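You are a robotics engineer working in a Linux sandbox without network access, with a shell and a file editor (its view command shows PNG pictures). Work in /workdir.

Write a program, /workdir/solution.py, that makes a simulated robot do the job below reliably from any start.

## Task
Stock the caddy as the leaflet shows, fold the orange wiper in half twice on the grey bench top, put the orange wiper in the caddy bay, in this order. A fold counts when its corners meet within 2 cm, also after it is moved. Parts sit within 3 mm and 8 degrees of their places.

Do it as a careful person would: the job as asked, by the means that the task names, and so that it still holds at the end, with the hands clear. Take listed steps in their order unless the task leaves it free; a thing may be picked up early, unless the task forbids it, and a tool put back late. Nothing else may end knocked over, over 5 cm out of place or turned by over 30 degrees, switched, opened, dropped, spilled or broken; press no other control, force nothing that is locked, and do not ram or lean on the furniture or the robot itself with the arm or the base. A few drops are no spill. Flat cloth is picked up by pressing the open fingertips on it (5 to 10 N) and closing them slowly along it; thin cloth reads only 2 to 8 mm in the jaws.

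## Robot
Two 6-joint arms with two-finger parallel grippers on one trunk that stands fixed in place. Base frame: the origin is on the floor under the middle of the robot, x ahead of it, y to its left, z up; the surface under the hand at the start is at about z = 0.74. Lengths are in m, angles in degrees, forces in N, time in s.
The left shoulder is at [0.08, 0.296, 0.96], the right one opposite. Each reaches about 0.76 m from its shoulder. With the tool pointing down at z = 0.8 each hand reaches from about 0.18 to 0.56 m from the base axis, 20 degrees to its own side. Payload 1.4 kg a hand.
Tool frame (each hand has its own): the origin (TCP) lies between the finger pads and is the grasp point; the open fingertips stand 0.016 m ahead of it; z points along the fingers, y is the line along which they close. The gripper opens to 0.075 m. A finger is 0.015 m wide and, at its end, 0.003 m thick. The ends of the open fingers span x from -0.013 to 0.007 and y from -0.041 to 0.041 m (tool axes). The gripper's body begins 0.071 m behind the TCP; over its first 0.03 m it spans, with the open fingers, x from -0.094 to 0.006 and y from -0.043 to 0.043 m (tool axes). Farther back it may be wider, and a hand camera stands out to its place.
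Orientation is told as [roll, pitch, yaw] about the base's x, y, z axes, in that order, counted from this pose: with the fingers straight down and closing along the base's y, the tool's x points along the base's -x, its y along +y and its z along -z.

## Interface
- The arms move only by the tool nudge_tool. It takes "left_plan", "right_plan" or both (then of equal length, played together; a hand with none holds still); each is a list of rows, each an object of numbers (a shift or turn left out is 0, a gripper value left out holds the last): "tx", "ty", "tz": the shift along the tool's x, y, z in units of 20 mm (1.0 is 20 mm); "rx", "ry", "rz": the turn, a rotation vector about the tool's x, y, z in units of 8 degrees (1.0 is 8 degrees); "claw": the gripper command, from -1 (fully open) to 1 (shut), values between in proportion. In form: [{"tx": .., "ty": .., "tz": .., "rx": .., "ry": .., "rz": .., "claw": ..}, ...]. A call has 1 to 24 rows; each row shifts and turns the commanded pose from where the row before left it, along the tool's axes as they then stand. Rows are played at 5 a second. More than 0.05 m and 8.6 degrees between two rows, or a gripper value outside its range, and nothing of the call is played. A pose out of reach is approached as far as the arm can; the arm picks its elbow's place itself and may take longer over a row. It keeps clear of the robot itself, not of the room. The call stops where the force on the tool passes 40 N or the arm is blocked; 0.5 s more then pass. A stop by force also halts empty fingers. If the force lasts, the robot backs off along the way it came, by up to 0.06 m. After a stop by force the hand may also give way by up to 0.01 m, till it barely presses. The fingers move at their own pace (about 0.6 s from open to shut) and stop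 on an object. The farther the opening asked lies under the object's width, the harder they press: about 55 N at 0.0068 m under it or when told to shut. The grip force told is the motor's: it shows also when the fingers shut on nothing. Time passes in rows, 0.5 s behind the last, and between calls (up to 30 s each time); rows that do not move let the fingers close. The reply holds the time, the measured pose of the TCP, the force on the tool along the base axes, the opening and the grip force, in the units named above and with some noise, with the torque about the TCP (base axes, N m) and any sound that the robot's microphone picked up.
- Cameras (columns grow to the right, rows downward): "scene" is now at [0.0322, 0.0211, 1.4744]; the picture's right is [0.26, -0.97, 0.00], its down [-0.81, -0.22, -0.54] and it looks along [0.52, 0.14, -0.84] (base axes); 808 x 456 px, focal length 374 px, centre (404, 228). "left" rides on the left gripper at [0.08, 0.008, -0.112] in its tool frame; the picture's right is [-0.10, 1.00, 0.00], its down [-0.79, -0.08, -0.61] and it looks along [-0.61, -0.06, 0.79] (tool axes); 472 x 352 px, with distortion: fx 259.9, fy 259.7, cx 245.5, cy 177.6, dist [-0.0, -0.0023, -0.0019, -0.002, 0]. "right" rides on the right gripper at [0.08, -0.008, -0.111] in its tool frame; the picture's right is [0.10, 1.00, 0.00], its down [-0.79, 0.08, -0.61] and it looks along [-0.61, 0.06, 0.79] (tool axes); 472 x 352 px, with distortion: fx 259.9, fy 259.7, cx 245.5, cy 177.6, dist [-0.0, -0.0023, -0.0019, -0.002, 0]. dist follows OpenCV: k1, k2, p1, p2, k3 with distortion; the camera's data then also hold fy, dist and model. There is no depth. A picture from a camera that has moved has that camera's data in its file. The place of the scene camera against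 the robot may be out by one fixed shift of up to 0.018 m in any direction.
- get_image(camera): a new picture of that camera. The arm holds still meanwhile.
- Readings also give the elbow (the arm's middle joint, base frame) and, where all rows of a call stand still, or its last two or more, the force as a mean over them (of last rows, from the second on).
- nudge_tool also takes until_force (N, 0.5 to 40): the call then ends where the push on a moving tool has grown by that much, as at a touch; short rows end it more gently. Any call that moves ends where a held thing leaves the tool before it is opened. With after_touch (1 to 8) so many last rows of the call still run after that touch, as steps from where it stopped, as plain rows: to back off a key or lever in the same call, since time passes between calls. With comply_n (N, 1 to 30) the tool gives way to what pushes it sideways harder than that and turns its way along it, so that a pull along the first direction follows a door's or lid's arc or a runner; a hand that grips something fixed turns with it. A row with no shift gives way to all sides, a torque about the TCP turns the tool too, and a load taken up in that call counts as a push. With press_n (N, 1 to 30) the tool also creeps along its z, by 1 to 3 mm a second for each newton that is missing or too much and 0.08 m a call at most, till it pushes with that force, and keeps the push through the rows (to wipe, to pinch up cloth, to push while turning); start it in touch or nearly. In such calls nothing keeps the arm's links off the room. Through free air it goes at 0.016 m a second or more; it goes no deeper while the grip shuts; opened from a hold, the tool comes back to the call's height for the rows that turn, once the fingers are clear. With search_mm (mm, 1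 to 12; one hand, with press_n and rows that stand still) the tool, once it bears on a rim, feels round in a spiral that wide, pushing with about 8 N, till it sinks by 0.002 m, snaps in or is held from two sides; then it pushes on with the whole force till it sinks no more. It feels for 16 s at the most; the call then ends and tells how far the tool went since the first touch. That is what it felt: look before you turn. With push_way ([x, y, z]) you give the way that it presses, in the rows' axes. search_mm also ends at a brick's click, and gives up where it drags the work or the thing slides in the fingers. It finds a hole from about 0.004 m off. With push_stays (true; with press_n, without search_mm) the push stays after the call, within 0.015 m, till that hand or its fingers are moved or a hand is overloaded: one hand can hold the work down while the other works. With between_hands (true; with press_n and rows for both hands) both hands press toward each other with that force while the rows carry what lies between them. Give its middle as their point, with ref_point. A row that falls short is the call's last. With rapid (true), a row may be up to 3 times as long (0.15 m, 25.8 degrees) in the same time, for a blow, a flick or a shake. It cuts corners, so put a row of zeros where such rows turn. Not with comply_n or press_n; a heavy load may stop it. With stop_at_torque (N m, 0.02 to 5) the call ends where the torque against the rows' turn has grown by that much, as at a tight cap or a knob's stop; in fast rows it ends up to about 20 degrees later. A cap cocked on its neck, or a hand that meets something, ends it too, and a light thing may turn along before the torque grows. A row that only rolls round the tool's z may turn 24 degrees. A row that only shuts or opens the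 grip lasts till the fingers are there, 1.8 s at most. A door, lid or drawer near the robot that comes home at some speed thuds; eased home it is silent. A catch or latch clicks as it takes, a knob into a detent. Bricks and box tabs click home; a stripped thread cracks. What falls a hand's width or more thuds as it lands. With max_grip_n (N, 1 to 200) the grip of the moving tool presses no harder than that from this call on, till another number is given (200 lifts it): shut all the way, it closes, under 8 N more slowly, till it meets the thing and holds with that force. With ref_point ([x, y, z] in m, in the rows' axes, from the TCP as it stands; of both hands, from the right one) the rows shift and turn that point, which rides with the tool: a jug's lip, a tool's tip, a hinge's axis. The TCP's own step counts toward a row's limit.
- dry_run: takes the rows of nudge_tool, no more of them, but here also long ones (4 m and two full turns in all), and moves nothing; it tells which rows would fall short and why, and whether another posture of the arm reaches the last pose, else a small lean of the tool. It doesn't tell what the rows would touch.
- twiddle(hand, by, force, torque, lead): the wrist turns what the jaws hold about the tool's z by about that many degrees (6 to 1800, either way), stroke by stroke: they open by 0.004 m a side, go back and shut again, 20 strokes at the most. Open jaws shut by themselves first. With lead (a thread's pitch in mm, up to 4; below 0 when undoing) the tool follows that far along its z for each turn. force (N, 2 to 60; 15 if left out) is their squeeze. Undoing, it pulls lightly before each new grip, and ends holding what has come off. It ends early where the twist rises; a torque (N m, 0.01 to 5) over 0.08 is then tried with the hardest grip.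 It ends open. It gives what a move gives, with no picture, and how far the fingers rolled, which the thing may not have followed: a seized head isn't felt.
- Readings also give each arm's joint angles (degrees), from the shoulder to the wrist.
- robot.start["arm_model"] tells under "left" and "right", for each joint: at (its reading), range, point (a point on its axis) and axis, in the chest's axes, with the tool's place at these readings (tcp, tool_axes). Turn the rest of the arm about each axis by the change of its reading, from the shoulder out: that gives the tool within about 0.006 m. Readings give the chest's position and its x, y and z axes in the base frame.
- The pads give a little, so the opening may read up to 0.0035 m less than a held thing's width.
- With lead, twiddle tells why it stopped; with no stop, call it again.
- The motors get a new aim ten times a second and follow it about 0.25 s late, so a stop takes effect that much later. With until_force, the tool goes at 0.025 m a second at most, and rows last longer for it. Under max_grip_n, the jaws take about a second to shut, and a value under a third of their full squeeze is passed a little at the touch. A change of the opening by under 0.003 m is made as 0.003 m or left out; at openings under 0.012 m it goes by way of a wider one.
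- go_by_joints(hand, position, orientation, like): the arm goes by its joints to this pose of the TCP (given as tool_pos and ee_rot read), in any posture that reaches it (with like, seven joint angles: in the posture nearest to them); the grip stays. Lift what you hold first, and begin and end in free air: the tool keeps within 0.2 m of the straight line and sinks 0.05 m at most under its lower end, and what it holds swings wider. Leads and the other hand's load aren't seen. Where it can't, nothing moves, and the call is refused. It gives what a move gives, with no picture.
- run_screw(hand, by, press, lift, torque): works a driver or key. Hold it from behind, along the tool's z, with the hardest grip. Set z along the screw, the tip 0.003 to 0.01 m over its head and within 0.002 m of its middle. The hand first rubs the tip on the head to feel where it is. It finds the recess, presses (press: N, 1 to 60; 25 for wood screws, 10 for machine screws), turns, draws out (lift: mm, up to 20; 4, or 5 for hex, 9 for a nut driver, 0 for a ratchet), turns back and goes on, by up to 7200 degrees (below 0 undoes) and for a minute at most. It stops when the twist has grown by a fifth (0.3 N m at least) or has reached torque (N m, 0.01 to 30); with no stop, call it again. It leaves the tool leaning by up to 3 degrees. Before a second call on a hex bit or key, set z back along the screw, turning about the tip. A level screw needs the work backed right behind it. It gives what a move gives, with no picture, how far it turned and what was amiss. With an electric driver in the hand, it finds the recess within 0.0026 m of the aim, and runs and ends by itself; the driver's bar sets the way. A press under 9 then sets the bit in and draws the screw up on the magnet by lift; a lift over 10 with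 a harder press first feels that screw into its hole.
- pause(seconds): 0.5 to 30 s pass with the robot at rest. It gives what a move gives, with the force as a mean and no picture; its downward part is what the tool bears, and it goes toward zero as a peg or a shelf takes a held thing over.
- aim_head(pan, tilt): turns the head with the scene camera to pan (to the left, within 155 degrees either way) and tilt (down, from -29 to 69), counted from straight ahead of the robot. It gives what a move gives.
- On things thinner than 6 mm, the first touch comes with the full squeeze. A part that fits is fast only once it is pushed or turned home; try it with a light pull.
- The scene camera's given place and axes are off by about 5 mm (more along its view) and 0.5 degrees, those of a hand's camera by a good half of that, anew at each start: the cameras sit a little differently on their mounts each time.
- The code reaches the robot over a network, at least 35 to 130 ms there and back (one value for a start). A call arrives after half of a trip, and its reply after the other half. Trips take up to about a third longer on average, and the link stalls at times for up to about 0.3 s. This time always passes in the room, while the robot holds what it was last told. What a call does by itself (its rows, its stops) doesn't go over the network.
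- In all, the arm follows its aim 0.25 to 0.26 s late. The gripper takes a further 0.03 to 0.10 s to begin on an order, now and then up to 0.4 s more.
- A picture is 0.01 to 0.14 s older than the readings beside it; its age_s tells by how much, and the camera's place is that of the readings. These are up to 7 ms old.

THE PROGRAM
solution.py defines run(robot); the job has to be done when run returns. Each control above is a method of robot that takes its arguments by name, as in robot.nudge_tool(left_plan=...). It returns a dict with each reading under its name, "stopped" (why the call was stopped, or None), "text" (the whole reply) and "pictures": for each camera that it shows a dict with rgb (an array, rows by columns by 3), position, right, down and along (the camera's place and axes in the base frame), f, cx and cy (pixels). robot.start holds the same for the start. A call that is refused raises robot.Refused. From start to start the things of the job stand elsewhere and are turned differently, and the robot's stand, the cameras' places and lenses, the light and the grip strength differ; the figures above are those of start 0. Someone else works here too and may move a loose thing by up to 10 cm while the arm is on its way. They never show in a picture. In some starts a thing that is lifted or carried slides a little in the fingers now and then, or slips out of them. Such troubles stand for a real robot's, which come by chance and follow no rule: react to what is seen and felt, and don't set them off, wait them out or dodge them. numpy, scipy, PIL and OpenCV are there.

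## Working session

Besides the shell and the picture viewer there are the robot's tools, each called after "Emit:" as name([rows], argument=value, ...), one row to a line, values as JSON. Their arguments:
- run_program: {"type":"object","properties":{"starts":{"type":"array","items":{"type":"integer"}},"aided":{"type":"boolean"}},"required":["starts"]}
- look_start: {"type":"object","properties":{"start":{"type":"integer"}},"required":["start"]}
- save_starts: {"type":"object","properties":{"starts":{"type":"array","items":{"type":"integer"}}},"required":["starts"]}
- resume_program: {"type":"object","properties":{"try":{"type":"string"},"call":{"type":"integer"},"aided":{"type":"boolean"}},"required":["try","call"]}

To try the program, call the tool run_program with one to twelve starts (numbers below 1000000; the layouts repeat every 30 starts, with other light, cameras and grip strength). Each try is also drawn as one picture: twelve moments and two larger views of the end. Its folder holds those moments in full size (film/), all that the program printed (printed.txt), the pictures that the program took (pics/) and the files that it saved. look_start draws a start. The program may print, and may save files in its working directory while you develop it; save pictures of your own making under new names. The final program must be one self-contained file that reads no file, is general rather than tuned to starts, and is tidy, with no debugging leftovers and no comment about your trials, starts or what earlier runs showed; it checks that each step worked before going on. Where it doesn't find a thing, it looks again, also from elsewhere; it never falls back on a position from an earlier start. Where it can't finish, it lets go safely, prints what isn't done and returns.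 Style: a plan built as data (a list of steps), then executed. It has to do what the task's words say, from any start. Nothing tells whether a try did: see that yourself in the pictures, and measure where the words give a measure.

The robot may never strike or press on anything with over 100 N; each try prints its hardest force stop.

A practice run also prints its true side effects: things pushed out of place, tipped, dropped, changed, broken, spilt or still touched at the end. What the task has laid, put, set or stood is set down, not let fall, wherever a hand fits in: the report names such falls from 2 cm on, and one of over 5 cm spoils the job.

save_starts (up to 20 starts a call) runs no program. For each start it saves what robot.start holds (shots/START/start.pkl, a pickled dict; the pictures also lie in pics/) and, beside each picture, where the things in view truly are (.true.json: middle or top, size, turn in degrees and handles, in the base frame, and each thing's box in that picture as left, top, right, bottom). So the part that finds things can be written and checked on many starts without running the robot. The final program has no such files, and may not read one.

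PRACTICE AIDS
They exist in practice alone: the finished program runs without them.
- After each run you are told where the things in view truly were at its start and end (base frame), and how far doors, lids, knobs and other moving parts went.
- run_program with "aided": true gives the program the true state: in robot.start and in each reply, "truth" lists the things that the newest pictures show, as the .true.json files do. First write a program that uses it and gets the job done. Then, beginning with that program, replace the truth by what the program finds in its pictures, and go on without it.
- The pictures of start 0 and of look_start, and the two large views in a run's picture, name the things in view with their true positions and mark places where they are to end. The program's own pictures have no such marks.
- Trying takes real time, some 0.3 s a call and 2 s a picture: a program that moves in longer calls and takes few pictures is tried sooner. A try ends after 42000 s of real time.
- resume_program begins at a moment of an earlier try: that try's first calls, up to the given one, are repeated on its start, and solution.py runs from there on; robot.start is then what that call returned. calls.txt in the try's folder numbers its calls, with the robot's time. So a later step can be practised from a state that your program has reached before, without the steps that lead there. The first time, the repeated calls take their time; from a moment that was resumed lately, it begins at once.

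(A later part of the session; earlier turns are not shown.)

View /workdir/view/v.png

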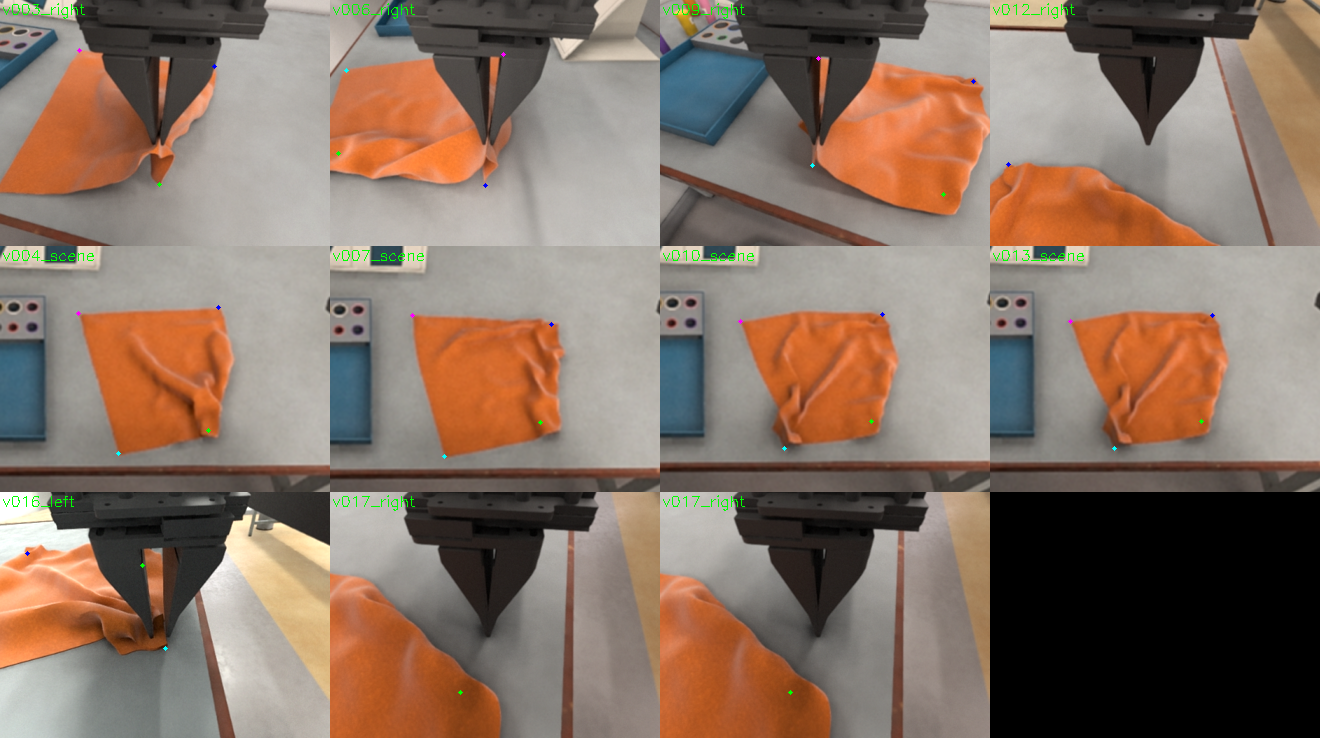

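```bash
cd /workdir/dev; wc -l src/*.py; cat src/00_head.py src/62_handling.py
```

```text
   107 src/00_head.py
   304 src/10_arm.py
   115 src/20_view.py
   131 src/25_things.py
   281 src/30_deck.py
   201 src/35_parts.py
   177 src/40_room.py
   137 src/60_wiper.py
   202 src/62_handling.py
   202 src/64_spreading.py
   225 src/66_folding.py
  2082 total
"""Stock the press care caddy, fold the orange wiper twice and lay it in the caddy's bay.

Lengths are in metres and angles in degrees unless a name says otherwise. A pose is a
4 x 4 matrix in the base frame. The arms' readings are some degrees off, so the program
first fits their errors to pictures of the caddy's deck and then works in corrected poses.
"""

from contextlib import suppress
from dataclasses import dataclass, field, replace
from functools import cached_property, partial
from itertools import permutations, product, repeat

import cv2
import numpy as np
from scipy import ndimage
from scipy.optimize import least_squares
from scipy.spatial.distance import cdist
from scipy.spatial.transform import Rotation

BENCH_Z = 0.74
UP = np.array([0.0, 0.0, 1.0])


class Trouble(Exception):
    """A step could not be done."""


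# ---------------------------------------------------------------- poses


def pose_of(point, axes=np.eye(3)):
    pose = np.eye(4)
    pose[:3, :3], pose[:3, 3] = axes, point
    return pose


def small_motion(six):
    """The pose given by a shift and a rotation vector in radians."""
    return pose_of(six[:3], Rotation.from_rotvec(six[3:6]).as_matrix())


def turn_about_z(angle):
    return small_motion([0, 0, 0, 0, 0, np.radians(angle)])


def six_of(pose):
    return np.r_[pose[:3, 3], Rotation.from_matrix(pose[:3, :3]).as_rotvec()]


def between(start, end):
    """The end pose as seen from the start pose."""
    return np.linalg.solve(start, end)


def carry(pose, points):
    return np.asarray(points) @ pose[:3, :3].T + pose[:3, 3]


def shifted(pose, by):
    return pose_of(pose[:3, 3] + by, pose[:3, :3])


def blend(start, end, share):
    turn = Rotation.from_matrix(start[:3, :3].T @ end[:3, :3]).as_rotvec()
    axes = start[:3, :3] @ Rotation.from_rotvec(turn * share).as_matrix()
    return pose_of(start[:3, 3] + share * (end[:3, 3] - start[:3, 3]), axes)


def gap(start, end):
    """Distance and angle between two poses."""
    six = six_of(between(start, end))
    return np.linalg.norm(six[:3]), np.degrees(np.linalg.norm(six[3:]))


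def unit(vector):
    vector = np.asarray(vector, float)
    return vector / np.maximum(np.linalg.norm(vector, axis=-1, keepdims=True), 1e-12)


def level(heading):
    """The level unit vector with this heading."""
    angle = np.radians(heading)
    return np.stack([np.cos(angle), np.sin(angle), 0 * angle], -1)


def heading_of(vector):
    return np.degrees(np.arctan2(vector[..., 1], vector[..., 0]))


def wrapped(angle):
    return (angle + 180) % 360 - 180


def at_height(point, z):
    return np.array([point[0], point[1], z])


def tool_axes(heading, lean, roll=0.0):
    """Axes of a tool whose fingers lean from straight down toward a heading."""
    angles = np.stack(np.broadcast_arrays(roll, -np.asarray(lean), heading), -1)
    return Rotation.from_euler("xyz", angles, degrees=True).as_matrix() * [-1, 1, -1]


def tool_pose(point, heading, lean, roll=0.0):
    return pose_of(point, tool_axes(heading, lean, roll))


# ---------------------------------------------------------------- handling the wiper

PLEAT_OPENING = 0.040
SHUT = 0.0
# Openings of the jaws: empty, the least with a good hold, the most with one ply, the most with any cloth.
EMPTY, THINNEST, ONE_PLY, THICKEST = 0.0002, 0.0008, 0.0031, 0.018


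@dataclass
class Pinch:
    """A grip on flat cloth: the place between the open fingertips and the way from the first to the second.

    Fingertips that stand on the cloth draw its top ply into a pleat; on the bench astride a corner they
    gather all plies. The hand moves by drift while its fingers close. facing, if given,
    tells which way round the hand has to stand. The second fingertip stands higher than the first by rise.
    """

    place: np.ndarray
    way: np.ndarray
    opening: float = PLEAT_OPENING
    drift: np.ndarray = field(default_factory=lambda: np.zeros(3))
    facing: np.ndarray = None
    cost: float = 0.0
    rise: float = 0.0
    weight: float = 7.0
    most_lean: int = 55

    def at(self, opening):
        return self.place + self.drift * max(1 - opening / self.opening, 0)

    def moved(self, motion):
        turn = motion[:3, :3]
        return replace(self, place=carry(motion, self.place), way=turn @ self.way, drift=turn @ self.drift,
                       facing=None if self.facing is None else turn @ self.facing)


@dataclass
class Hold:
    """A pinch and the hand's heading and lean for it."""

    pinch: Pinch
    heading: float
    lean: float
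    cost: float = 0.0

    @property
    def axes(self):
        return tool_axes(self.heading, self.lean)

    def pose(self, opening=FULL_OPENING):
        roll = np.cross(self.pinch.way, UP) * self.pinch.rise / np.clip(opening + 0.003, 0.016, self.pinch.opening)
        return at_tip(self.pinch.at(opening), Rotation.from_rotvec(roll).as_matrix() @ self.axes)

    def moved(self, motion):
        return replace(self, pinch=self.pinch.moved(motion), heading=self.heading + heading_of(motion[:3, 0]))


def taking(start, turn, end):
    """The level motion that takes one point to another and turns about it."""
    return pose_of(end) @ turn_about_z(turn) @ pose_of(-start)


def tips(rig, hands=SIDE):
    return {hand: tip_of(rig.arms[hand].pose) for hand in hands}


def holds_for(room, hand, pinch, motions):
    """The ways in which a hand can take a pinch and undo it after motions, each with the arm's balls there."""
    holds = [Hold(replace(pinch, facing=level(heading)), heading, lean, pinch.cost + (lean / 25) ** 2)
             for heading in wrapped(heading_of(pinch.way) + np.array([-90, 90])) for lean in range(-20, pinch.most_lean + 1, 5)
             if pinch.facing is None or pinch.facing @ level(heading) > -1e-6]
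    poses = np.array([[hold.pose(), hold.pose(0), shifted(hold.pose(), 0.04 * UP)] for hold in holds])
    poses = np.concatenate([poses] + [motion @ poses for motion in motions], 1)
    points, axes = poses[..., :3, 3], poses[..., :3, :3]
    fits = in_reach(hand, points, axes, spare=0.015, room=7).all(1)
    twists = wrapped(heading_of(axes[..., 1]) - 90 - heading_of(points - arm_root(hand)))
    balls = [arm_balls(hand, points[:, k], axes[:, k], pinch.opening * (k % 3 != 1)) for k in range(poses.shape[1])]
    costs = crowding(np.min([room.clearance(each) for each in balls], 0), 0.015) + ((twists / 70) ** 4).max(1)
    return [(replace(holds[k], cost=holds[k].cost + costs[k]), [(middles[k], radii) for middles, radii in balls])
            for k in np.flatnonzero(fits & (costs < 100))]


def best_holds(room, pinches, idle=None, motions=()):
    """The cheapest holds, out of several pinches for each hand, that keep the arms apart; and their cost.

    idle holds the balls of an arm that stays where it is.
    """
    options = [[option for pinch in some for option in holds_for(room, hand, pinch, motions)] for hand, some in pinches.items()]
    choices = [(sum(hold.cost for hold, _ in each), *zip(*each)) for each in product(*options)]
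    best, least = None, 200
    for cost, holds, balls in sorted(choices, key=lambda choice: choice[0]):
        if cost < least:
            cost += crowding(min(map(balls_apart, balls[0], repeat(idle) if idle else balls[1])) - 0.012, 0.025)
        if cost < least:
            best, least = dict(zip(pinches, holds)), cost
    return best, least


def choose_holds(room, pinches, idle=None, motions=()):
    holds, cost = best_holds(room, pinches, idle, motions)
    if holds is None:
        raise Trouble("the hands cannot take the wiper where it lies")
    dbg('chosen', round(cost, 1), [(round(h.heading), h.lean, h.pinch.place[:2]) for h in holds.values()])  #dbg
    return holds


def hover_over(rig, room, holds, height):
    travel(rig, room, {hand: shifted(hold.pose(), height * UP) for hand, hold in holds.items()},
           jaws={hand: hold.pinch.opening for hand, hold in holds.items()})


def touch_down(rig, poses, weights):
    """Bring fingertips straight down until they press with their weights; returns how far off they are."""
    rig.settle({hand: shifted(pose, 0.009 * UP) for hand, pose in poses.items()}, within=0.002, step=0.02)
    rig.press({hand: [shifted(pose, z * UP) for z in (0.006, 0.003, 0.001, 0, 0)] for hand, pose in poses.items()},
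              {hand: [-share * weights[hand] * UP for share in (0, 0, 0, 0.5, 1)] for hand in poses})
    misses = {hand: tips(rig)[hand] - tip_of(pose) for hand, pose in poses.items()}
    dbg('touch', {hand: (np.round(1e3 * misses[hand], 1), rig.arms[hand].force) for hand in poses})  #dbg
    return {hand: np.clip(miss, (-0.01, -0.01, -0.004), (0.01, 0.01, 0.03)) for hand, miss in misses.items()}


def lift_off(rig, weights, height=0.025, opening=None):
    """Take the weights off the fingertips before they rise, so that they do not skid."""
    rises, shares = (0, 0, 0.003, 0.01, height), (0.6, 0.2, 0, 0, 0)
    rig.press({hand: [shifted(rig.arms[hand].pose, rise * UP) for rise in rises] for hand in weights},
              {hand: [-share * weight * UP for share in shares] for hand, weight in weights.items()},
              None if opening is None else dict.fromkeys(weights, [opening] * len(rises)))


def close_on(rig, holds):
    """Press the fingertips on the cloth, close them along it and lift; returns the holds as they came about."""
    weights = {hand: hold.pinch.weight for hand, hold in holds.items()}
    misses = touch_down(rig, {hand: hold.pose() for hand, hold in holds.items()}, weights)
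    for until, push in ((0.014, 3.3), (SHUT, 1.6)):
        for _ in range(3):
            count = int(max(max(rig.arms[hand].opening for hand in holds) - until, 0) / 0.0036) + 1
            openings = {hand: line(rig.arms[hand].opening, until, count) for hand in holds}
            ways = {hand: [shifted(hold.pose(each), misses[hand]) if hold.pinch.drift.any() else hold.pose() for each in openings[hand]]
                    for hand, hold in holds.items()}
            forces = {hand: [push * unit(hold.pinch.drift) - weights[hand] * UP] * count for hand, hold in holds.items()}
            if not rig.press(ways, forces, openings):
                break
    [rig.look(hand) for hand in holds]; W('closed')  #dbg
    lift_off(rig, weights, opening=SHUT)
    dbg('closed', [rig.arms[hand].opening for hand in holds])  #dbg
    if not all(THINNEST <= rig.arms[hand].opening < THICKEST for hand in holds):
        raise Trouble("the fingers did not catch the wiper")
    return {hand: hold.moved(pose_of(at_height(misses[hand], 0))) for hand, hold in holds.items()}


def lead_wiper(rig, room, tracks, ends, shares=None, step=0.025, **options):
    """Lead fingertips along equally long lists of points while the hands turn toward end axes."""
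    wishes = {}
    for hand, track in tracks.items():
        start = rig.arms[hand].pose
        end = at_tip(track[-1], ends[hand])
        shares = line(0, 1, len(track)) if shares is None else shares
        wishes[hand] = [at_tip(point, turning(hand, start, end, share)) for point, share in zip(track, shares)]
    follow(rig, room, wishes, step=step, **options)
    if any(rig.arms[hand].opening < EMPTY for hand in tracks):
        raise Trouble("the wiper slipped out of the fingers")


def line(start, end, count):
    return np.linspace(start, end, count + 1)[1:]


def carry_wiper(rig, room, tops, axes, **options):
    """Lift the held cloth and bring the fingertips to their tops, turning it on the way."""
    starts = tips(rig, tops)
    first, last = (np.mean(list(each.values()), 0) for each in (starts, tops))
    shares = line(0, 1, 10)
    late, early = np.clip(1.6 * shares - 0.6, 0, 1), np.minimum(2 * shares, 1)
    across, up = (late, early) if last[2] > first[2] + 0.05 else (shares, shares**3)
    middles = first + (last - first) * np.c_[across, across, up]
    tracks = {}
    for hand in tops:
        out, goal = starts[hand] - first, tops[hand] - last
        turns = heading_of(out) + wrapped(heading_of(goal) - heading_of(out)) * across
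        spans = line(np.linalg.norm(out[:2]), np.linalg.norm(goal[:2]), len(shares))
        tracks[hand] = middles + level(turns) * spans[:, None] + shares[:, None] * goal[2] * UP
    lead_wiper(rig, room, tracks, axes, across, step=0.03, rest=3, **options)


def span_of(rig):
    return np.linalg.norm(np.subtract(*tips(rig).values()))


def park(rig, room, hands=SIDE):
    travel(rig, room, {hand: park_pose(hand) for hand in hands})


def let_go(rig, room, hands=SIDE):
    """Bring held cloth down well within the bench's edge, open the hands and take them out of the way."""
    holding = {hand: tip for hand, tip in tips(rig, hands).items() if rig.arms[hand].opening < THICKEST and tip[2] > WIPER_Z + 0.035}
    with suppress(Trouble):
        if holding:
            inward = max(room.front + 0.15 - min(tip[0] for tip in holding.values()), 0) * level(0)
            tracks = {hand: [tip + inward / 2, *line(tip + inward, at_height(tip + inward, WIPER_Z + 0.02), 4)] for hand, tip in holding.items()}
            lead_wiper(rig, room, tracks, {hand: rig.arms[hand].pose[:3, :3] for hand in holding})
    rig.shift(dict.fromkeys(hands, 0.003 * UP), jaws=dict.fromkeys(hands, PLEAT_OPENING), rest=2)
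    park(rig, room, hands)
```

```bash
cd /workdir/dev; cat src/64_spreading.py src/66_folding.py
```

```text
# ---------------------------------------------------------------- spreading the wiper out

SIDE_GAP = 0.04
TIP_DEPTH = 0.019
DIAGONAL = WIPER_SIDE * np.sqrt(2)
# Ways of fingertips that lay cloth out, from hanging free to lying: the distance to go and the height, in lengths of the cloth.
LONG_WAY = [(1.22, 1.1), (1.02, 0.93), (0.79, 0.78), (0.53, 0.53), (0.27, 0.27)]
SHORT_WAY = [(1.06, 1.1), (0.84, 0.93), (0.6, 0.785), (0.36, 0.585), (0.18, 0.36), (0.06, 0.17)]


def working_corner(room):
    """Where the near left corner of the wiper is to lie: beside the caddy, in reach of both hands."""
    return np.array([max(room.front + 0.015, 0.275), min(room.caddy[1, 3] - CADDY_HALF[1] - SIDE_GAP, 0), WIPER_Z])


def pleats_near(room, outline, tip, hem=None, inset=0.011):
    """For some directions, or along a hem, the pleat nearest to a tip that has both fingertips on the cloth."""
    places = Chart(tip - 0.1, tip + 0.1, 0.002).points(WIPER_Z).reshape(-1, 3)
    places[:, 0] = np.maximum(places[:, 0], max(room.front + 0.012, 0.262))
    pinches, inward = [], outline.inward_at(tip)
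    headings = inward + np.arange(-75, 90, 30) if hem is None else [heading_of(hem * (hem @ level(inward)))]
    for way in level(np.array(headings)):
        draw = way * PLEAT_OPENING / 2
        inside = np.minimum(*(WIPER_CHART.read(outline.depth, places + side * draw) for side in (-1, 1)))
        costs = np.linalg.norm(places - tip, axis=1) + 5 * np.maximum(inset - inside, 0)
        pinches.append(Pinch(places[costs.argmin()], way, drift=draw, cost=costs.min() / 0.01))
    return pinches


def gathers_near(room, outline, tip):
    """For some directions the pinch that stands astride a tip and pushes its edges together."""
    offsets = outline.points[np.linalg.norm(outline.points - tip, axis=1) < 0.03] - tip
    pinches = []
    for turn, facing in product((0, -15, 15, -30, 30), (1, -1)):
        ahead, across = level(outline.inward_at(tip) + turn + np.array([0, 90]))
        depth = TIP_DEPTH - 0.004 * facing
        sides = offsets[offsets @ ahead < depth + 0.002] @ across
        place = at_height(tip + (depth - 0.008) * ahead + across * (sides.min() + sides.max()) / 2, BENCH_Z)
        pinches.append(Pinch(place, across, max(np.ptp(sides), 0.02) + 0.016, 0.008 * ahead, facing * ahead,
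                             (turn / 12) ** 2, weight=4.5))
    return pinches


def take_tips(rig, room, outline, wanted, pinches_near):
    """Pinch tips of the outline where a look from close by shows them; tells the heading of the cloth from each hand's own."""
    idle = next((arm.balls for hand, arm in rig.arms.items() if hand not in wanted), None)
    pinches = {hand: pinches_near(room, outline, tip) for hand, tip in wanted.items()}
    holds = choose_holds(room, pinches, idle)
    hover_over(rig, room, holds, 0.06)
    for hand, tip in wanted.items():
        closer = Outline(rig.look(hand), holds[hand].pinch.place)
        near = np.linalg.norm(closer.points - tip, axis=1) < 0.035
        if not near.any():
            raise Trouble("the wiper is not where it was")
        nearest = np.flatnonzero(near)[(closer.points[near] @ level(outline.inward_at(tip))).argmin()]
        dbg('closer', hand, tip[:2], np.round(1e3 * (closer.points[nearest] - tip)[:2]), closer.sure[nearest])  #dbg
        if closer.sure[nearest] and pinches_near is gathers_near:
            pinches[hand] = gathers_near(room, closer, closer.points[nearest])
        elif closer.sure[nearest]:
            pinches[hand] = [pinch.moved(pose_of(closer.points[nearest] - tip)) for pinch in pinches[hand]]
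        pinches[hand] = [replace(pinch, facing=level(holds[hand].heading)) for pinch in pinches[hand]
                         if pinch.facing is None or pinch.facing @ level(holds[hand].heading) > 0]
    holds = choose_holds(room, pinches, idle)
    hover_over(rig, room, holds, 0.03)
    close_on(rig, holds)
    return {hand: outline.inward_at(tip) - holds[hand].heading for hand, tip in wanted.items()}


def take_one_ply(rig, room, hand, heading, choices):
    """Pinch the tip that points toward a heading; again and in other ways while that takes no ply or several."""
    for left, pinches_near in reversed(list(enumerate(reversed(choices)))):
        outline = Outline(rig.look("scene"))
        try:
            twists = take_tips(rig, room, outline, {hand: outline.farthest(heading)}, pinches_near)
            if rig.arms[hand].opening < ONE_PLY or not left:
                return twists
        except Trouble:
            if not left:
                raise
        let_go(rig, room, [hand])


def track_to(end, heading, length, way):
    return np.array([at_height(end - length * back * level(heading), WIPER_Z + length * up) for back, up in way] + [end])


def stretch(rig):
    """Draw the hands apart until the cloth between them is taut."""
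    gain = 1
    while gain > 0.011 and span_of(rig) < DIAGONAL - 0.03:
        before = span_of(rig)
        rig.shift({"right": 0.022 * level(-90)}, step=0.012)
        gain = span_of(rig) - before
        dbg('stretch', round(before, 3), round(gain, 3), [arm.force[1] for arm in rig.arms.values()], [arm.opening for arm in rig.arms.values()])  #dbg


def lay_out(rig, room, twists, end, heading, length):
    """Lift held cloth of a length until it hangs free and draw it out toward a heading, with the hands turned to let it trail.

    The left hand, or else the right one, comes down at the end; two hands keep the cloth taut between them.
    """
    track, both = track_to(end, heading, length, LONG_WAY), len(twists) == 2
    track[0, 2] = max(track[0, 2], WIPER_Z + 0.31)
    aside, axes = {"left": 0 * UP, "right": both * span_of(rig) * level(-90)}, {}
    for hand, twist in twists.items():
        radials = heading_of(track + aside[hand] - arm_root(hand))
        trail, most = heading + 180 + 45 * both * SIDE[hand] * np.cos(np.radians(heading)), 100 - np.ptp(radials) / 2
        axes[hand] = tool_axes(radials.mean() + np.clip(wrapped(trail - twist - radials.mean()), -most, most), 0)
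    carry_wiper(rig, room, {hand: track[0] + aside[hand] for hand in twists}, axes)
    if both:
        stretch(rig)
        aside["right"] = (span_of(rig) - 0.004) * level(-90)
    rig.look('scene'); W('hanging')  #dbg
    lead_wiper(rig, room, {hand: track[1:] + aside[hand] for hand in twists}, axes)


def lay_hem(rig, room, twists, heading):
    """Lay cloth that both hands hold by a hem out flat, away from the robot or toward it, and let go."""
    lay_out(rig, room, twists, working_corner(room) + [0.27 if heading == 0 else 0.02, -0.03, 0.015], heading, 0.255)
    let_go(rig, room)


def unfold(rig, room, heading):
    """Open the cloth corner by corner: what trails behind when it is drawn out is one of its own corners."""
    start, length = working_corner(room) + 0.015 * UP, DIAGONAL - TIP_DEPTH
    for count in range(5):
        twists = take_one_ply(rig, room, "right", heading, (gathers_near, pleats_near))
        lay_out(rig, room, twists, start + [0.12, -0.07 - length, 0], -90, length - 0.02)
        offsets = Outline(rig.look("scene")).points - tips(rig)["right"]
        trailing = offsets[np.linalg.norm(offsets, axis=1).argmax()]
        heading = heading_of(trailing)
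        dbg('# drawn', np.linalg.norm(trailing)); W('drawn')  #dbg
        if np.linalg.norm(trailing) > length - 0.055 - 0.015 * count:
            break
        let_go(rig, room)
    else:
        raise Trouble("the wiper does not fall open")
    twists |= take_one_ply(rig, room, "left", heading, (gathers_near, pleats_near))
    lay_out(rig, room, twists, start + [0.02, -0.03, 0], 180, DIAGONAL / 2)
    let_go(rig, room, ["right"])
    rig.look('scene'); dbg('# triangle'); W('triangle')  #dbg
    twists |= take_one_ply(rig, room, "right", 0, [partial(pleats_near, inset=inset) for inset in (0.02, 0.04, 0.011)])
    lay_hem(rig, room, twists, 0)


def tip_cost(room, corner):
    """How little a tip of the outline promises to be one of the cloth's own corners."""
    return corner.blunt / 0.01 + abs(corner.angle - 90) / 20 + 0.03 / corner.lengths.min() + 5 * (corner.point[0] < room.front)


def rate_hem(room, outline, left, right):
    """How little two tips promise to be the ends of one hem, and the heading that the cloth is best laid out to from them."""
    span = right.point - left.point
    count = (right.index - left.index) % len(outline.points)
    rims = np.split(np.roll(outline.points, -left.index, 0) - left.point, [count])
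    near, far = (np.abs(np.cross(rim, unit(span))[:, 2]).max() for rim in rims)
    cost = min(near, far) / 0.015 + abs(np.linalg.norm(span) - WIPER_SIDE) / 0.02 + tip_cost(room, left) + tip_cost(room, right)
    return cost + (wrapped(heading_of(span) + 90) / 70) ** 4 + 1.5 * (near < far), 180 * (near < far)


def hem_to_smooth(room, outline):
    """The heading and the ends for the most promising hem that the hands can take, or None."""
    hems = [(*rate_hem(room, outline, *pair), *(corner.point for corner in pair)) for pair in permutations(outline.corners, 2)]
    for cost, heading, left, right in sorted(hems, key=lambda hem: hem[0]):
        dbg('hem cost', round(cost, 1), heading, left, right)  #dbg
        if cost > 11 or outline.area < 0.04:
            return None
        if best_holds(room, {hand: pleats_near(room, outline, tip, right - left) for hand, tip in zip(SIDE, (left, right))})[0]:
            return heading, left, right


def fetch_back(rig, room, outline):
    """Take cloth that lies on the caddy, or where its tips cannot be had, to the free part of the bench."""
    places = outline.middle + np.r_[np.zeros((1, 3)), 0.04 * level(np.arange(0, 360, 60))] + 0.006 * UP
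    pleats = [Pinch(place, level(heading), cost=1e3 * np.sum((place - outline.middle) ** 2))
              for place in places[WIPER_CHART.read(outline.depth, places) > 0.015] for heading in range(0, 180, 30)]
    holds = choose_holds(room, {"right": pleats}, rig.arms["left"].balls)
    hover_over(rig, room, holds, 0.05)
    close_on(rig, holds)
    lay_out(rig, room, {"right": 90 - holds["right"].heading}, working_corner(room) + [0.12, -0.3, 0.015], -90, 0.22)
    let_go(rig, room)


def spread_wiper(rig, room, outline):
    """One go at getting the cloth flat, by the means that its outline and the goes so far suggest."""
    near, hem, goes = near_hem(outline), hem_to_smooth(room, outline), room.goes
    holds = near and outline.area > 0.45 * WIPER_SIDE**2 and hem_holds(room, near, [squaring(room, near)])
    if outline.middle[1] > room.caddy[1, 3] - CADDY_HALF[1] or goes[-3:] == ["unfold"] * 3:
        goes.append("fetch")
        fetch_back(rig, room, outline)
    elif holds and goes[-3:] != ["draw back"] * 3:
        goes.append("draw back")
        draw_back(rig, room, near, holds)
    elif hem and goes[-3:] != ["smooth"] * 3:
        goes.append("smooth")
        heading, left, right = hem
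        twists = take_tips(rig, room, outline, {"left": left, "right": right}, partial(pleats_near, hem=right - left))
        lay_hem(rig, room, twists, heading)
    else:
        best = min(outline.corners, key=lambda corner: tip_cost(room, corner), default=None)
        goes.append("unfold")
        unfold(rig, room, heading_of(best.point - outline.middle) if goes[:-1] and best else -125)
# ---------------------------------------------------------------- folding the wiper

HALF_SIDE = WIPER_SIDE / 2
TAUT, SHORT = 0.002, 0.024
# An edge of one, two or four plies is gathered this far from the cloth's own corners, and this deep.
CORNER_GAP, GATHER_DEPTH = {1: 0.006, 2: 0.068, 4: 0.045}, {1: 0.022, 2: 0.032, 4: 0.032}
# The ways of the two folds: the share of the distance gone, and the height.
FIRST_FLIP = [(0.17, 0.085), (0.36, 0.07), (0.55, 0.056), (0.72, 0.047), (0.88, 0.034), (0.96, 0.022), (1, 0.008)]
SECOND_FLIP = [(0.07, 0.026), (0.18, 0.04), (0.33, 0.05), (0.5, 0.054), (0.67, 0.051), (0.78, 0.046), (0.9, 0.036), (0.96, 0.025), (1, 0.012)]


@dataclass
class Hem:
    """An edge of the wiper, with a corner for each hand of someone who faces it from outside."""

    corners: dict

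    @classmethod
    def toward(cls, outline, heading):
        return cls({hand: outline.frame[(outline.frame @ level(heading - 45 * side)).argmax()] for hand, side in SIDE.items()})

    @property
    def middle(self):
        return np.mean(list(self.corners.values()), 0)

    @property
    def along(self):
        return unit(self.corners["right"] - self.corners["left"])

    @property
    def inward(self):
        return np.cross(UP, self.along)

    def beside(self, corner, plies):
        """The point of the edge at which so many plies are gathered near a corner."""
        return self.corners[corner] + SIDE[corner] * CORNER_GAP[plies] * self.along


def smooth_hem(outline, heading, depth, within):
    """The hem that faces a heading, if it has its full length and the cloth lies smooth for a depth behind it."""
    for left, right in permutations(outline.corners, 2):
        hem = Hem({"left": left.point, "right": right.point})
        offsets = (outline.points[outline.sure] - hem.middle) @ np.c_[hem.along, hem.inward]
        along, inward = offsets[offsets[:, 1] < depth].T
        flaws = [abs(np.linalg.norm(left.point - right.point) - WIPER_SIDE), left.blunt, right.blunt,
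                 np.abs(np.minimum(HALF_SIDE - np.abs(along), inward)).max()]
        if hem.inward @ level(heading) < -0.75 and max(flaws) < 0.1: dbg('hem', heading, np.round(flaws, 3), round(outline.area / WIPER_SIDE**2, 2))  #dbg
        if hem.inward @ level(heading) < -0.75 and max(flaws) < within:
            return hem


def near_hem(outline):
    return smooth_hem(outline, 180, 0.04, 0.02)


def edge_gathers(hem, corner, plies):
    """Pinches that take all plies near a corner of an edge: one fingertip pins them, the other sweeps along the bench."""
    opening, inside = GATHER_DEPTH[plies] + 0.008, SIDE[corner] * hem.along
    place = at_height(hem.beside(corner, plies) + (opening / 2 - 0.008) * hem.inward, BENCH_Z + 0.0015)
    drift, weight = (0 * UP, 6.0) if plies == 1 else (hem.inward * opening / 2, 4.0)
    return [Pinch(place + extra * inside, hem.inward, opening, drift, facing * inside, rise=0.0016 * plies - 0.0008, weight=weight)
            for facing, extra in ((1, 0), (-1, 0.015 * (plies == 1)))]


def hem_holds(room, hem, motions=(), most_lean=55):
    """Holds for both hands on the near hem of open cloth, or None."""
    if hem is None or min(corner[0] for corner in hem.corners.values()) < room.front + 0.008:
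        return None
    holds, cost = best_holds(room, {hand: [replace(pinch, most_lean=most_lean) for pinch in edge_gathers(hem, hand, 1)] for hand in SIDE},
                             motions=motions)
    dbg('chosen', cost, holds and [(round(h.heading), h.lean) for h in holds.values()])  #dbg
    return holds if cost < 40 else None


def squaring(room, hem, to_go=0.15):
    """The motion that takes the near hem to a distance beyond its working place."""
    return taking(hem.corners["left"], -92 - heading_of(hem.along), working_corner(room) + [0.006, 0.015, 0] + to_go * level(-2))


def lies_flat(room, outline):
    """Whether the cloth lies open and square, where upright hands can take its near hem."""
    near = near_hem(outline)
    return bool(outline.area > 0.88 * WIPER_SIDE**2 and smooth_hem(outline, 0, 0.07, 0.014) and hem_holds(room, near, most_lean=5)
                and abs(near.along[0]) < 0.2)


def lies_halved(room, outline):
    return outline.misfit(WIPER_SIDE, HALF_SIDE - 0.01) < 0.02


def lies_quartered(room, outline):
    return outline.misfit(HALF_SIDE - 0.005, HALF_SIDE - 0.005) < 0.025


def lies_in_bay(room, outline):
    offsets = carry(np.linalg.inv(room.caddy), outline.points) - BAY_MIDDLE
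    return lies_quartered(room, outline) and np.abs(offsets[:, :2]).max() < BAY_HALF + 0.008


def corner_offsets(outline, hem, corner, depth):
    """How far inward of a hem's expected corner its edge and, for a depth, its side show; None for what is hidden."""
    offsets = (outline.points[outline.sure] - hem.corners[corner]) @ np.c_[hem.inward, SIDE[corner] * hem.along]
    found = [None, None]
    for axis, last in enumerate((0.075, depth)):
        run = offsets[:, 1 - axis] - (found[0] or 0)
        near = (np.abs(offsets[:, axis]) < 0.025) & (run > 0.006) & (run < last)
        if near.sum() > 10:
            found[axis] = np.median(offsets[near, axis])
    dbg('edge off', corner, found)  #dbg
    return found


def gather_edge(rig, room, hem, holds, corners):
    """Take holds near corners of an edge, where a look from close by shows it."""
    hover_over(rig, room, holds, 0.04)
    for hand, corner in corners.items():
        across, along = corner_offsets(Outline(rig.look(hand), holds[hand].pinch.place), hem, corner, 0.045)
        if across is None:
            raise Trouble("the wiper is not where it was")
        holds = {**holds, hand: holds[hand].moved(pose_of(across * hem.inward + (along or 0) * SIDE[corner] * hem.along))}
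    return close_on(rig, holds)


def gather_end(rig, room, end, corner, plies):
    """Take an end of the folded cloth with the right hand."""
    holds = choose_holds(room, {"right": edge_gathers(end, corner, plies)}, rig.arms["left"].balls)
    return gather_edge(rig, room, end, holds, {"right": corner})["right"]


def unroll(rig, hands, way):
    """Let go of a curled edge, so that it falls flat along a way."""
    [rig.look(hand) for hand in hands]; FE('down')  #dbg
    openings = line(0.003, 0.045, 6)
    rig.press({hand: [shifted(rig.arms[hand].pose, each / 2 * way) for each in openings] for hand in hands}, {},
              dict.fromkeys(hands, openings), rest=2)
    rig.shift(dict.fromkeys(hands, 0.05 * UP), step=0.012)


def take_near_hem(rig, room, near, holds):
    """Gather the near hem; tells the holds and how far right of its middle they keep it taut."""
    holds = gather_edge(rig, room, near, holds, dict(zip(SIDE, SIDE)))
    return holds, {hand: (hold.pinch.at(0) - near.middle) @ near.along - SIDE[hand] * TAUT for hand, hold in holds.items()}


def draw_back(rig, room, near, holds):
    """Hang the cloth from its near hem and lay it out toward the robot; the hands turn only about the hem."""
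    holds, reaches = take_near_hem(rig, room, near, holds)
    motion = squaring(room, near, GATHER_DEPTH[1])
    holds = {hand: hold.moved(motion) for hand, hold in holds.items()}
    ends = {hand: carry(motion, near.middle + reach * near.along) + 0.008 * UP for hand, reach in reaches.items()}
    way, axes = -holds["left"].pinch.way, {hand: hold.axes for hand, hold in holds.items()}
    tracks = {hand: track_to(end, heading_of(way), 0.275, SHORT_WAY) for hand, end in ends.items()}
    carry_wiper(rig, room, {hand: track[0] for hand, track in tracks.items()}, axes, stiffness=(6, 0.5, 3))
    lead_wiper(rig, room, {hand: track[1:] for hand, track in tracks.items()}, axes, stiffness=(6, 0.5, 3))
    poses = {hand: at_tip(at_height(ends[hand], BENCH_Z), hold.axes) for hand, hold in holds.items()}
    weights, openings = dict.fromkeys(SIDE, 3.0), line(0.003, 0.04, 8)
    touch_down(rig, poses, weights)
    rig.press({hand: [shifted(rig.arms[hand].pose, each / 2 * way) for each in openings] for hand in SIDE},
              {hand: [2 * way - weights[hand] * UP] * len(openings) for hand in SIDE}, dict.fromkeys(SIDE, openings))
    lift_off(rig, weights, 0.04)


def flip(rig, room, way, aims, axes, goal, corners):
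    """Lead held cloth over a way toward aims, find the goal edge from close by, and let the cloth fall onto it."""
    starts = tips(rig, aims)
    tracks = {hand: np.array([at_height(starts[hand] + share * (aim - starts[hand]), aim[2] + up) for share, up in way]) for hand, aim in aims.items()}
    lead_wiper(rig, room, {hand: track[:-3] for hand, track in tracks.items()}, axes, step=0.02, rest=2)
    asides = []
    for hand, corner in corners.items():
        across, along = corner_offsets(Outline(rig.look(hand), aims[hand]), goal, corner, 0.03)
        tracks[hand] += (across or 0) * goal.inward
        asides += [] if along is None else [SIDE[corner] * along]
    tracks = {hand: track + np.mean(asides or 0) * goal.along for hand, track in tracks.items()}
    lead_wiper(rig, room, {hand: track[-3:] for hand, track in tracks.items()}, {hand: rig.arms[hand].pose[:3, :3] for hand in aims}, step=0.02)
    rig.settle({hand: at_tip(track[-1], rig.arms[hand].pose[:3, :3]) for hand, track in tracks.items()}, within=0.003, tries=1)
    dbg('aims', {hand: track[-1] for hand, track in tracks.items()}, tips(rig, aims))  #dbg
    unroll(rig, aims, -goal.inward)


def fold_first(rig, room, outline):
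    """Take the near hem, draw the cloth back until its far hem is in reach, and bring the near one over."""
    near = near_hem(outline)
    holds, reaches = take_near_hem(rig, room, near, hem_holds(room, near, most_lean=5))
    axes = {hand: hold.axes for hand, hold in holds.items()}
    far = smooth_hem(outline, 0, 0.07, 0.014)
    aside = max(far.corners["right"][1] - working_corner(room)[1] + 0.012, 0) * -far.along
    back = near.middle + (near.middle[0] - 0.255) * far.inward + aside + 0.09 * UP
    lead_wiper(rig, room, {hand: line(tip + 0.03 * UP, back - reaches[hand] * far.along, 4) for hand, tip in tips(rig).items()}, axes)
    drag = max((np.mean(list(tips(rig).values()), 0) - far.middle) @ far.inward - 0.252, 0)
    far = Hem({corner: point + drag * far.inward + aside for corner, point in far.corners.items()})
    rig.look('scene'); dbg('# back', far.corners, tips(rig)); W('back')  #dbg
    aims = {hand: far.middle - reach * far.along + SHORT * far.inward for hand, reach in reaches.items()}
    flip(rig, room, FIRST_FLIP, aims, {**axes, "left": tool_axes(holds["left"].heading, 25)}, far, {hand: other(hand) for hand in SIDE})


def fold_second(rig, room, outline):
    """Bring the doubled cloth's left end over onto its right one, low and with its edge curled up."""
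    end, goal = Hem.toward(outline, 90), Hem.toward(outline, -90)
    hold = gather_end(rig, room, end, "left", 2)
    reach = (hold.pinch.at(0) - end.corners["left"]) @ end.along
    aim = goal.corners["right"] - reach * goal.along + (GATHER_DEPTH[2] - 0.013) * goal.inward
    flip(rig, room, SECOND_FLIP, {"right": aim}, {"right": hold.axes}, goal, {"right": "right"})


def stow_wiper(rig, room, outline):
    """Lift the folded cloth by its open end and lay it out in the bay, from the left to the right."""
    end = Hem.toward(outline, -90)
    hold = gather_end(rig, room, end, "right", 4)
    way = level(heading_of(room.caddy[:3, 0]) - 80)
    aim = at_height(carry(room.caddy, BAY_MIDDLE + [0.07 - CORNER_GAP[4], GATHER_DEPTH[4] - 0.072, 0]), BAY_Z + 0.004)
    upright = hold.moved(turn_about_z(heading_of(-way) - heading_of(end.inward))).axes
    axes = {"right": Rotation.from_rotvec(35 * np.cross(UP, way), degrees=True).as_matrix() @ upright}
    stations = [(0.14, 0.185)] + [(1.08 * up, up) for up in np.linspace(0.125, 0.03, 5)] + [(0, 0.018)]
    track = [aim - back * way + up * UP for back, up in stations]
    start = tips(rig)["right"]
    rising = [start + back * end.inward + up * UP for back, up in ((0.02, 0.04), (0.06, 0.09), (0.09, 0.175))]
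    lead_wiper(rig, room, {"right": rising}, {"right": hold.axes})
    lead_wiper(rig, room, {"right": line(rising[-1], track[0], 5)}, axes, rest=3)
    rig.look('scene'); FE('hanging')  #dbg
    lead_wiper(rig, room, {"right": track[1:]}, axes, step=0.02)
    pose, openings = rig.arms["right"].pose, line(0.008, 0.035, 5)
    rig.press({"right": [shifted(pose, 0.3 * each * UP) for each in openings]}, {}, {"right": openings}, rest=2)
    rig.look('right')  #dbg
    pose = rig.arms["right"].pose
    rig.move({"right": [shifted(pose, up * UP - 0.05 * pose[:3, 2]) for up in (0, 0.04)]}, step=0.012)
```

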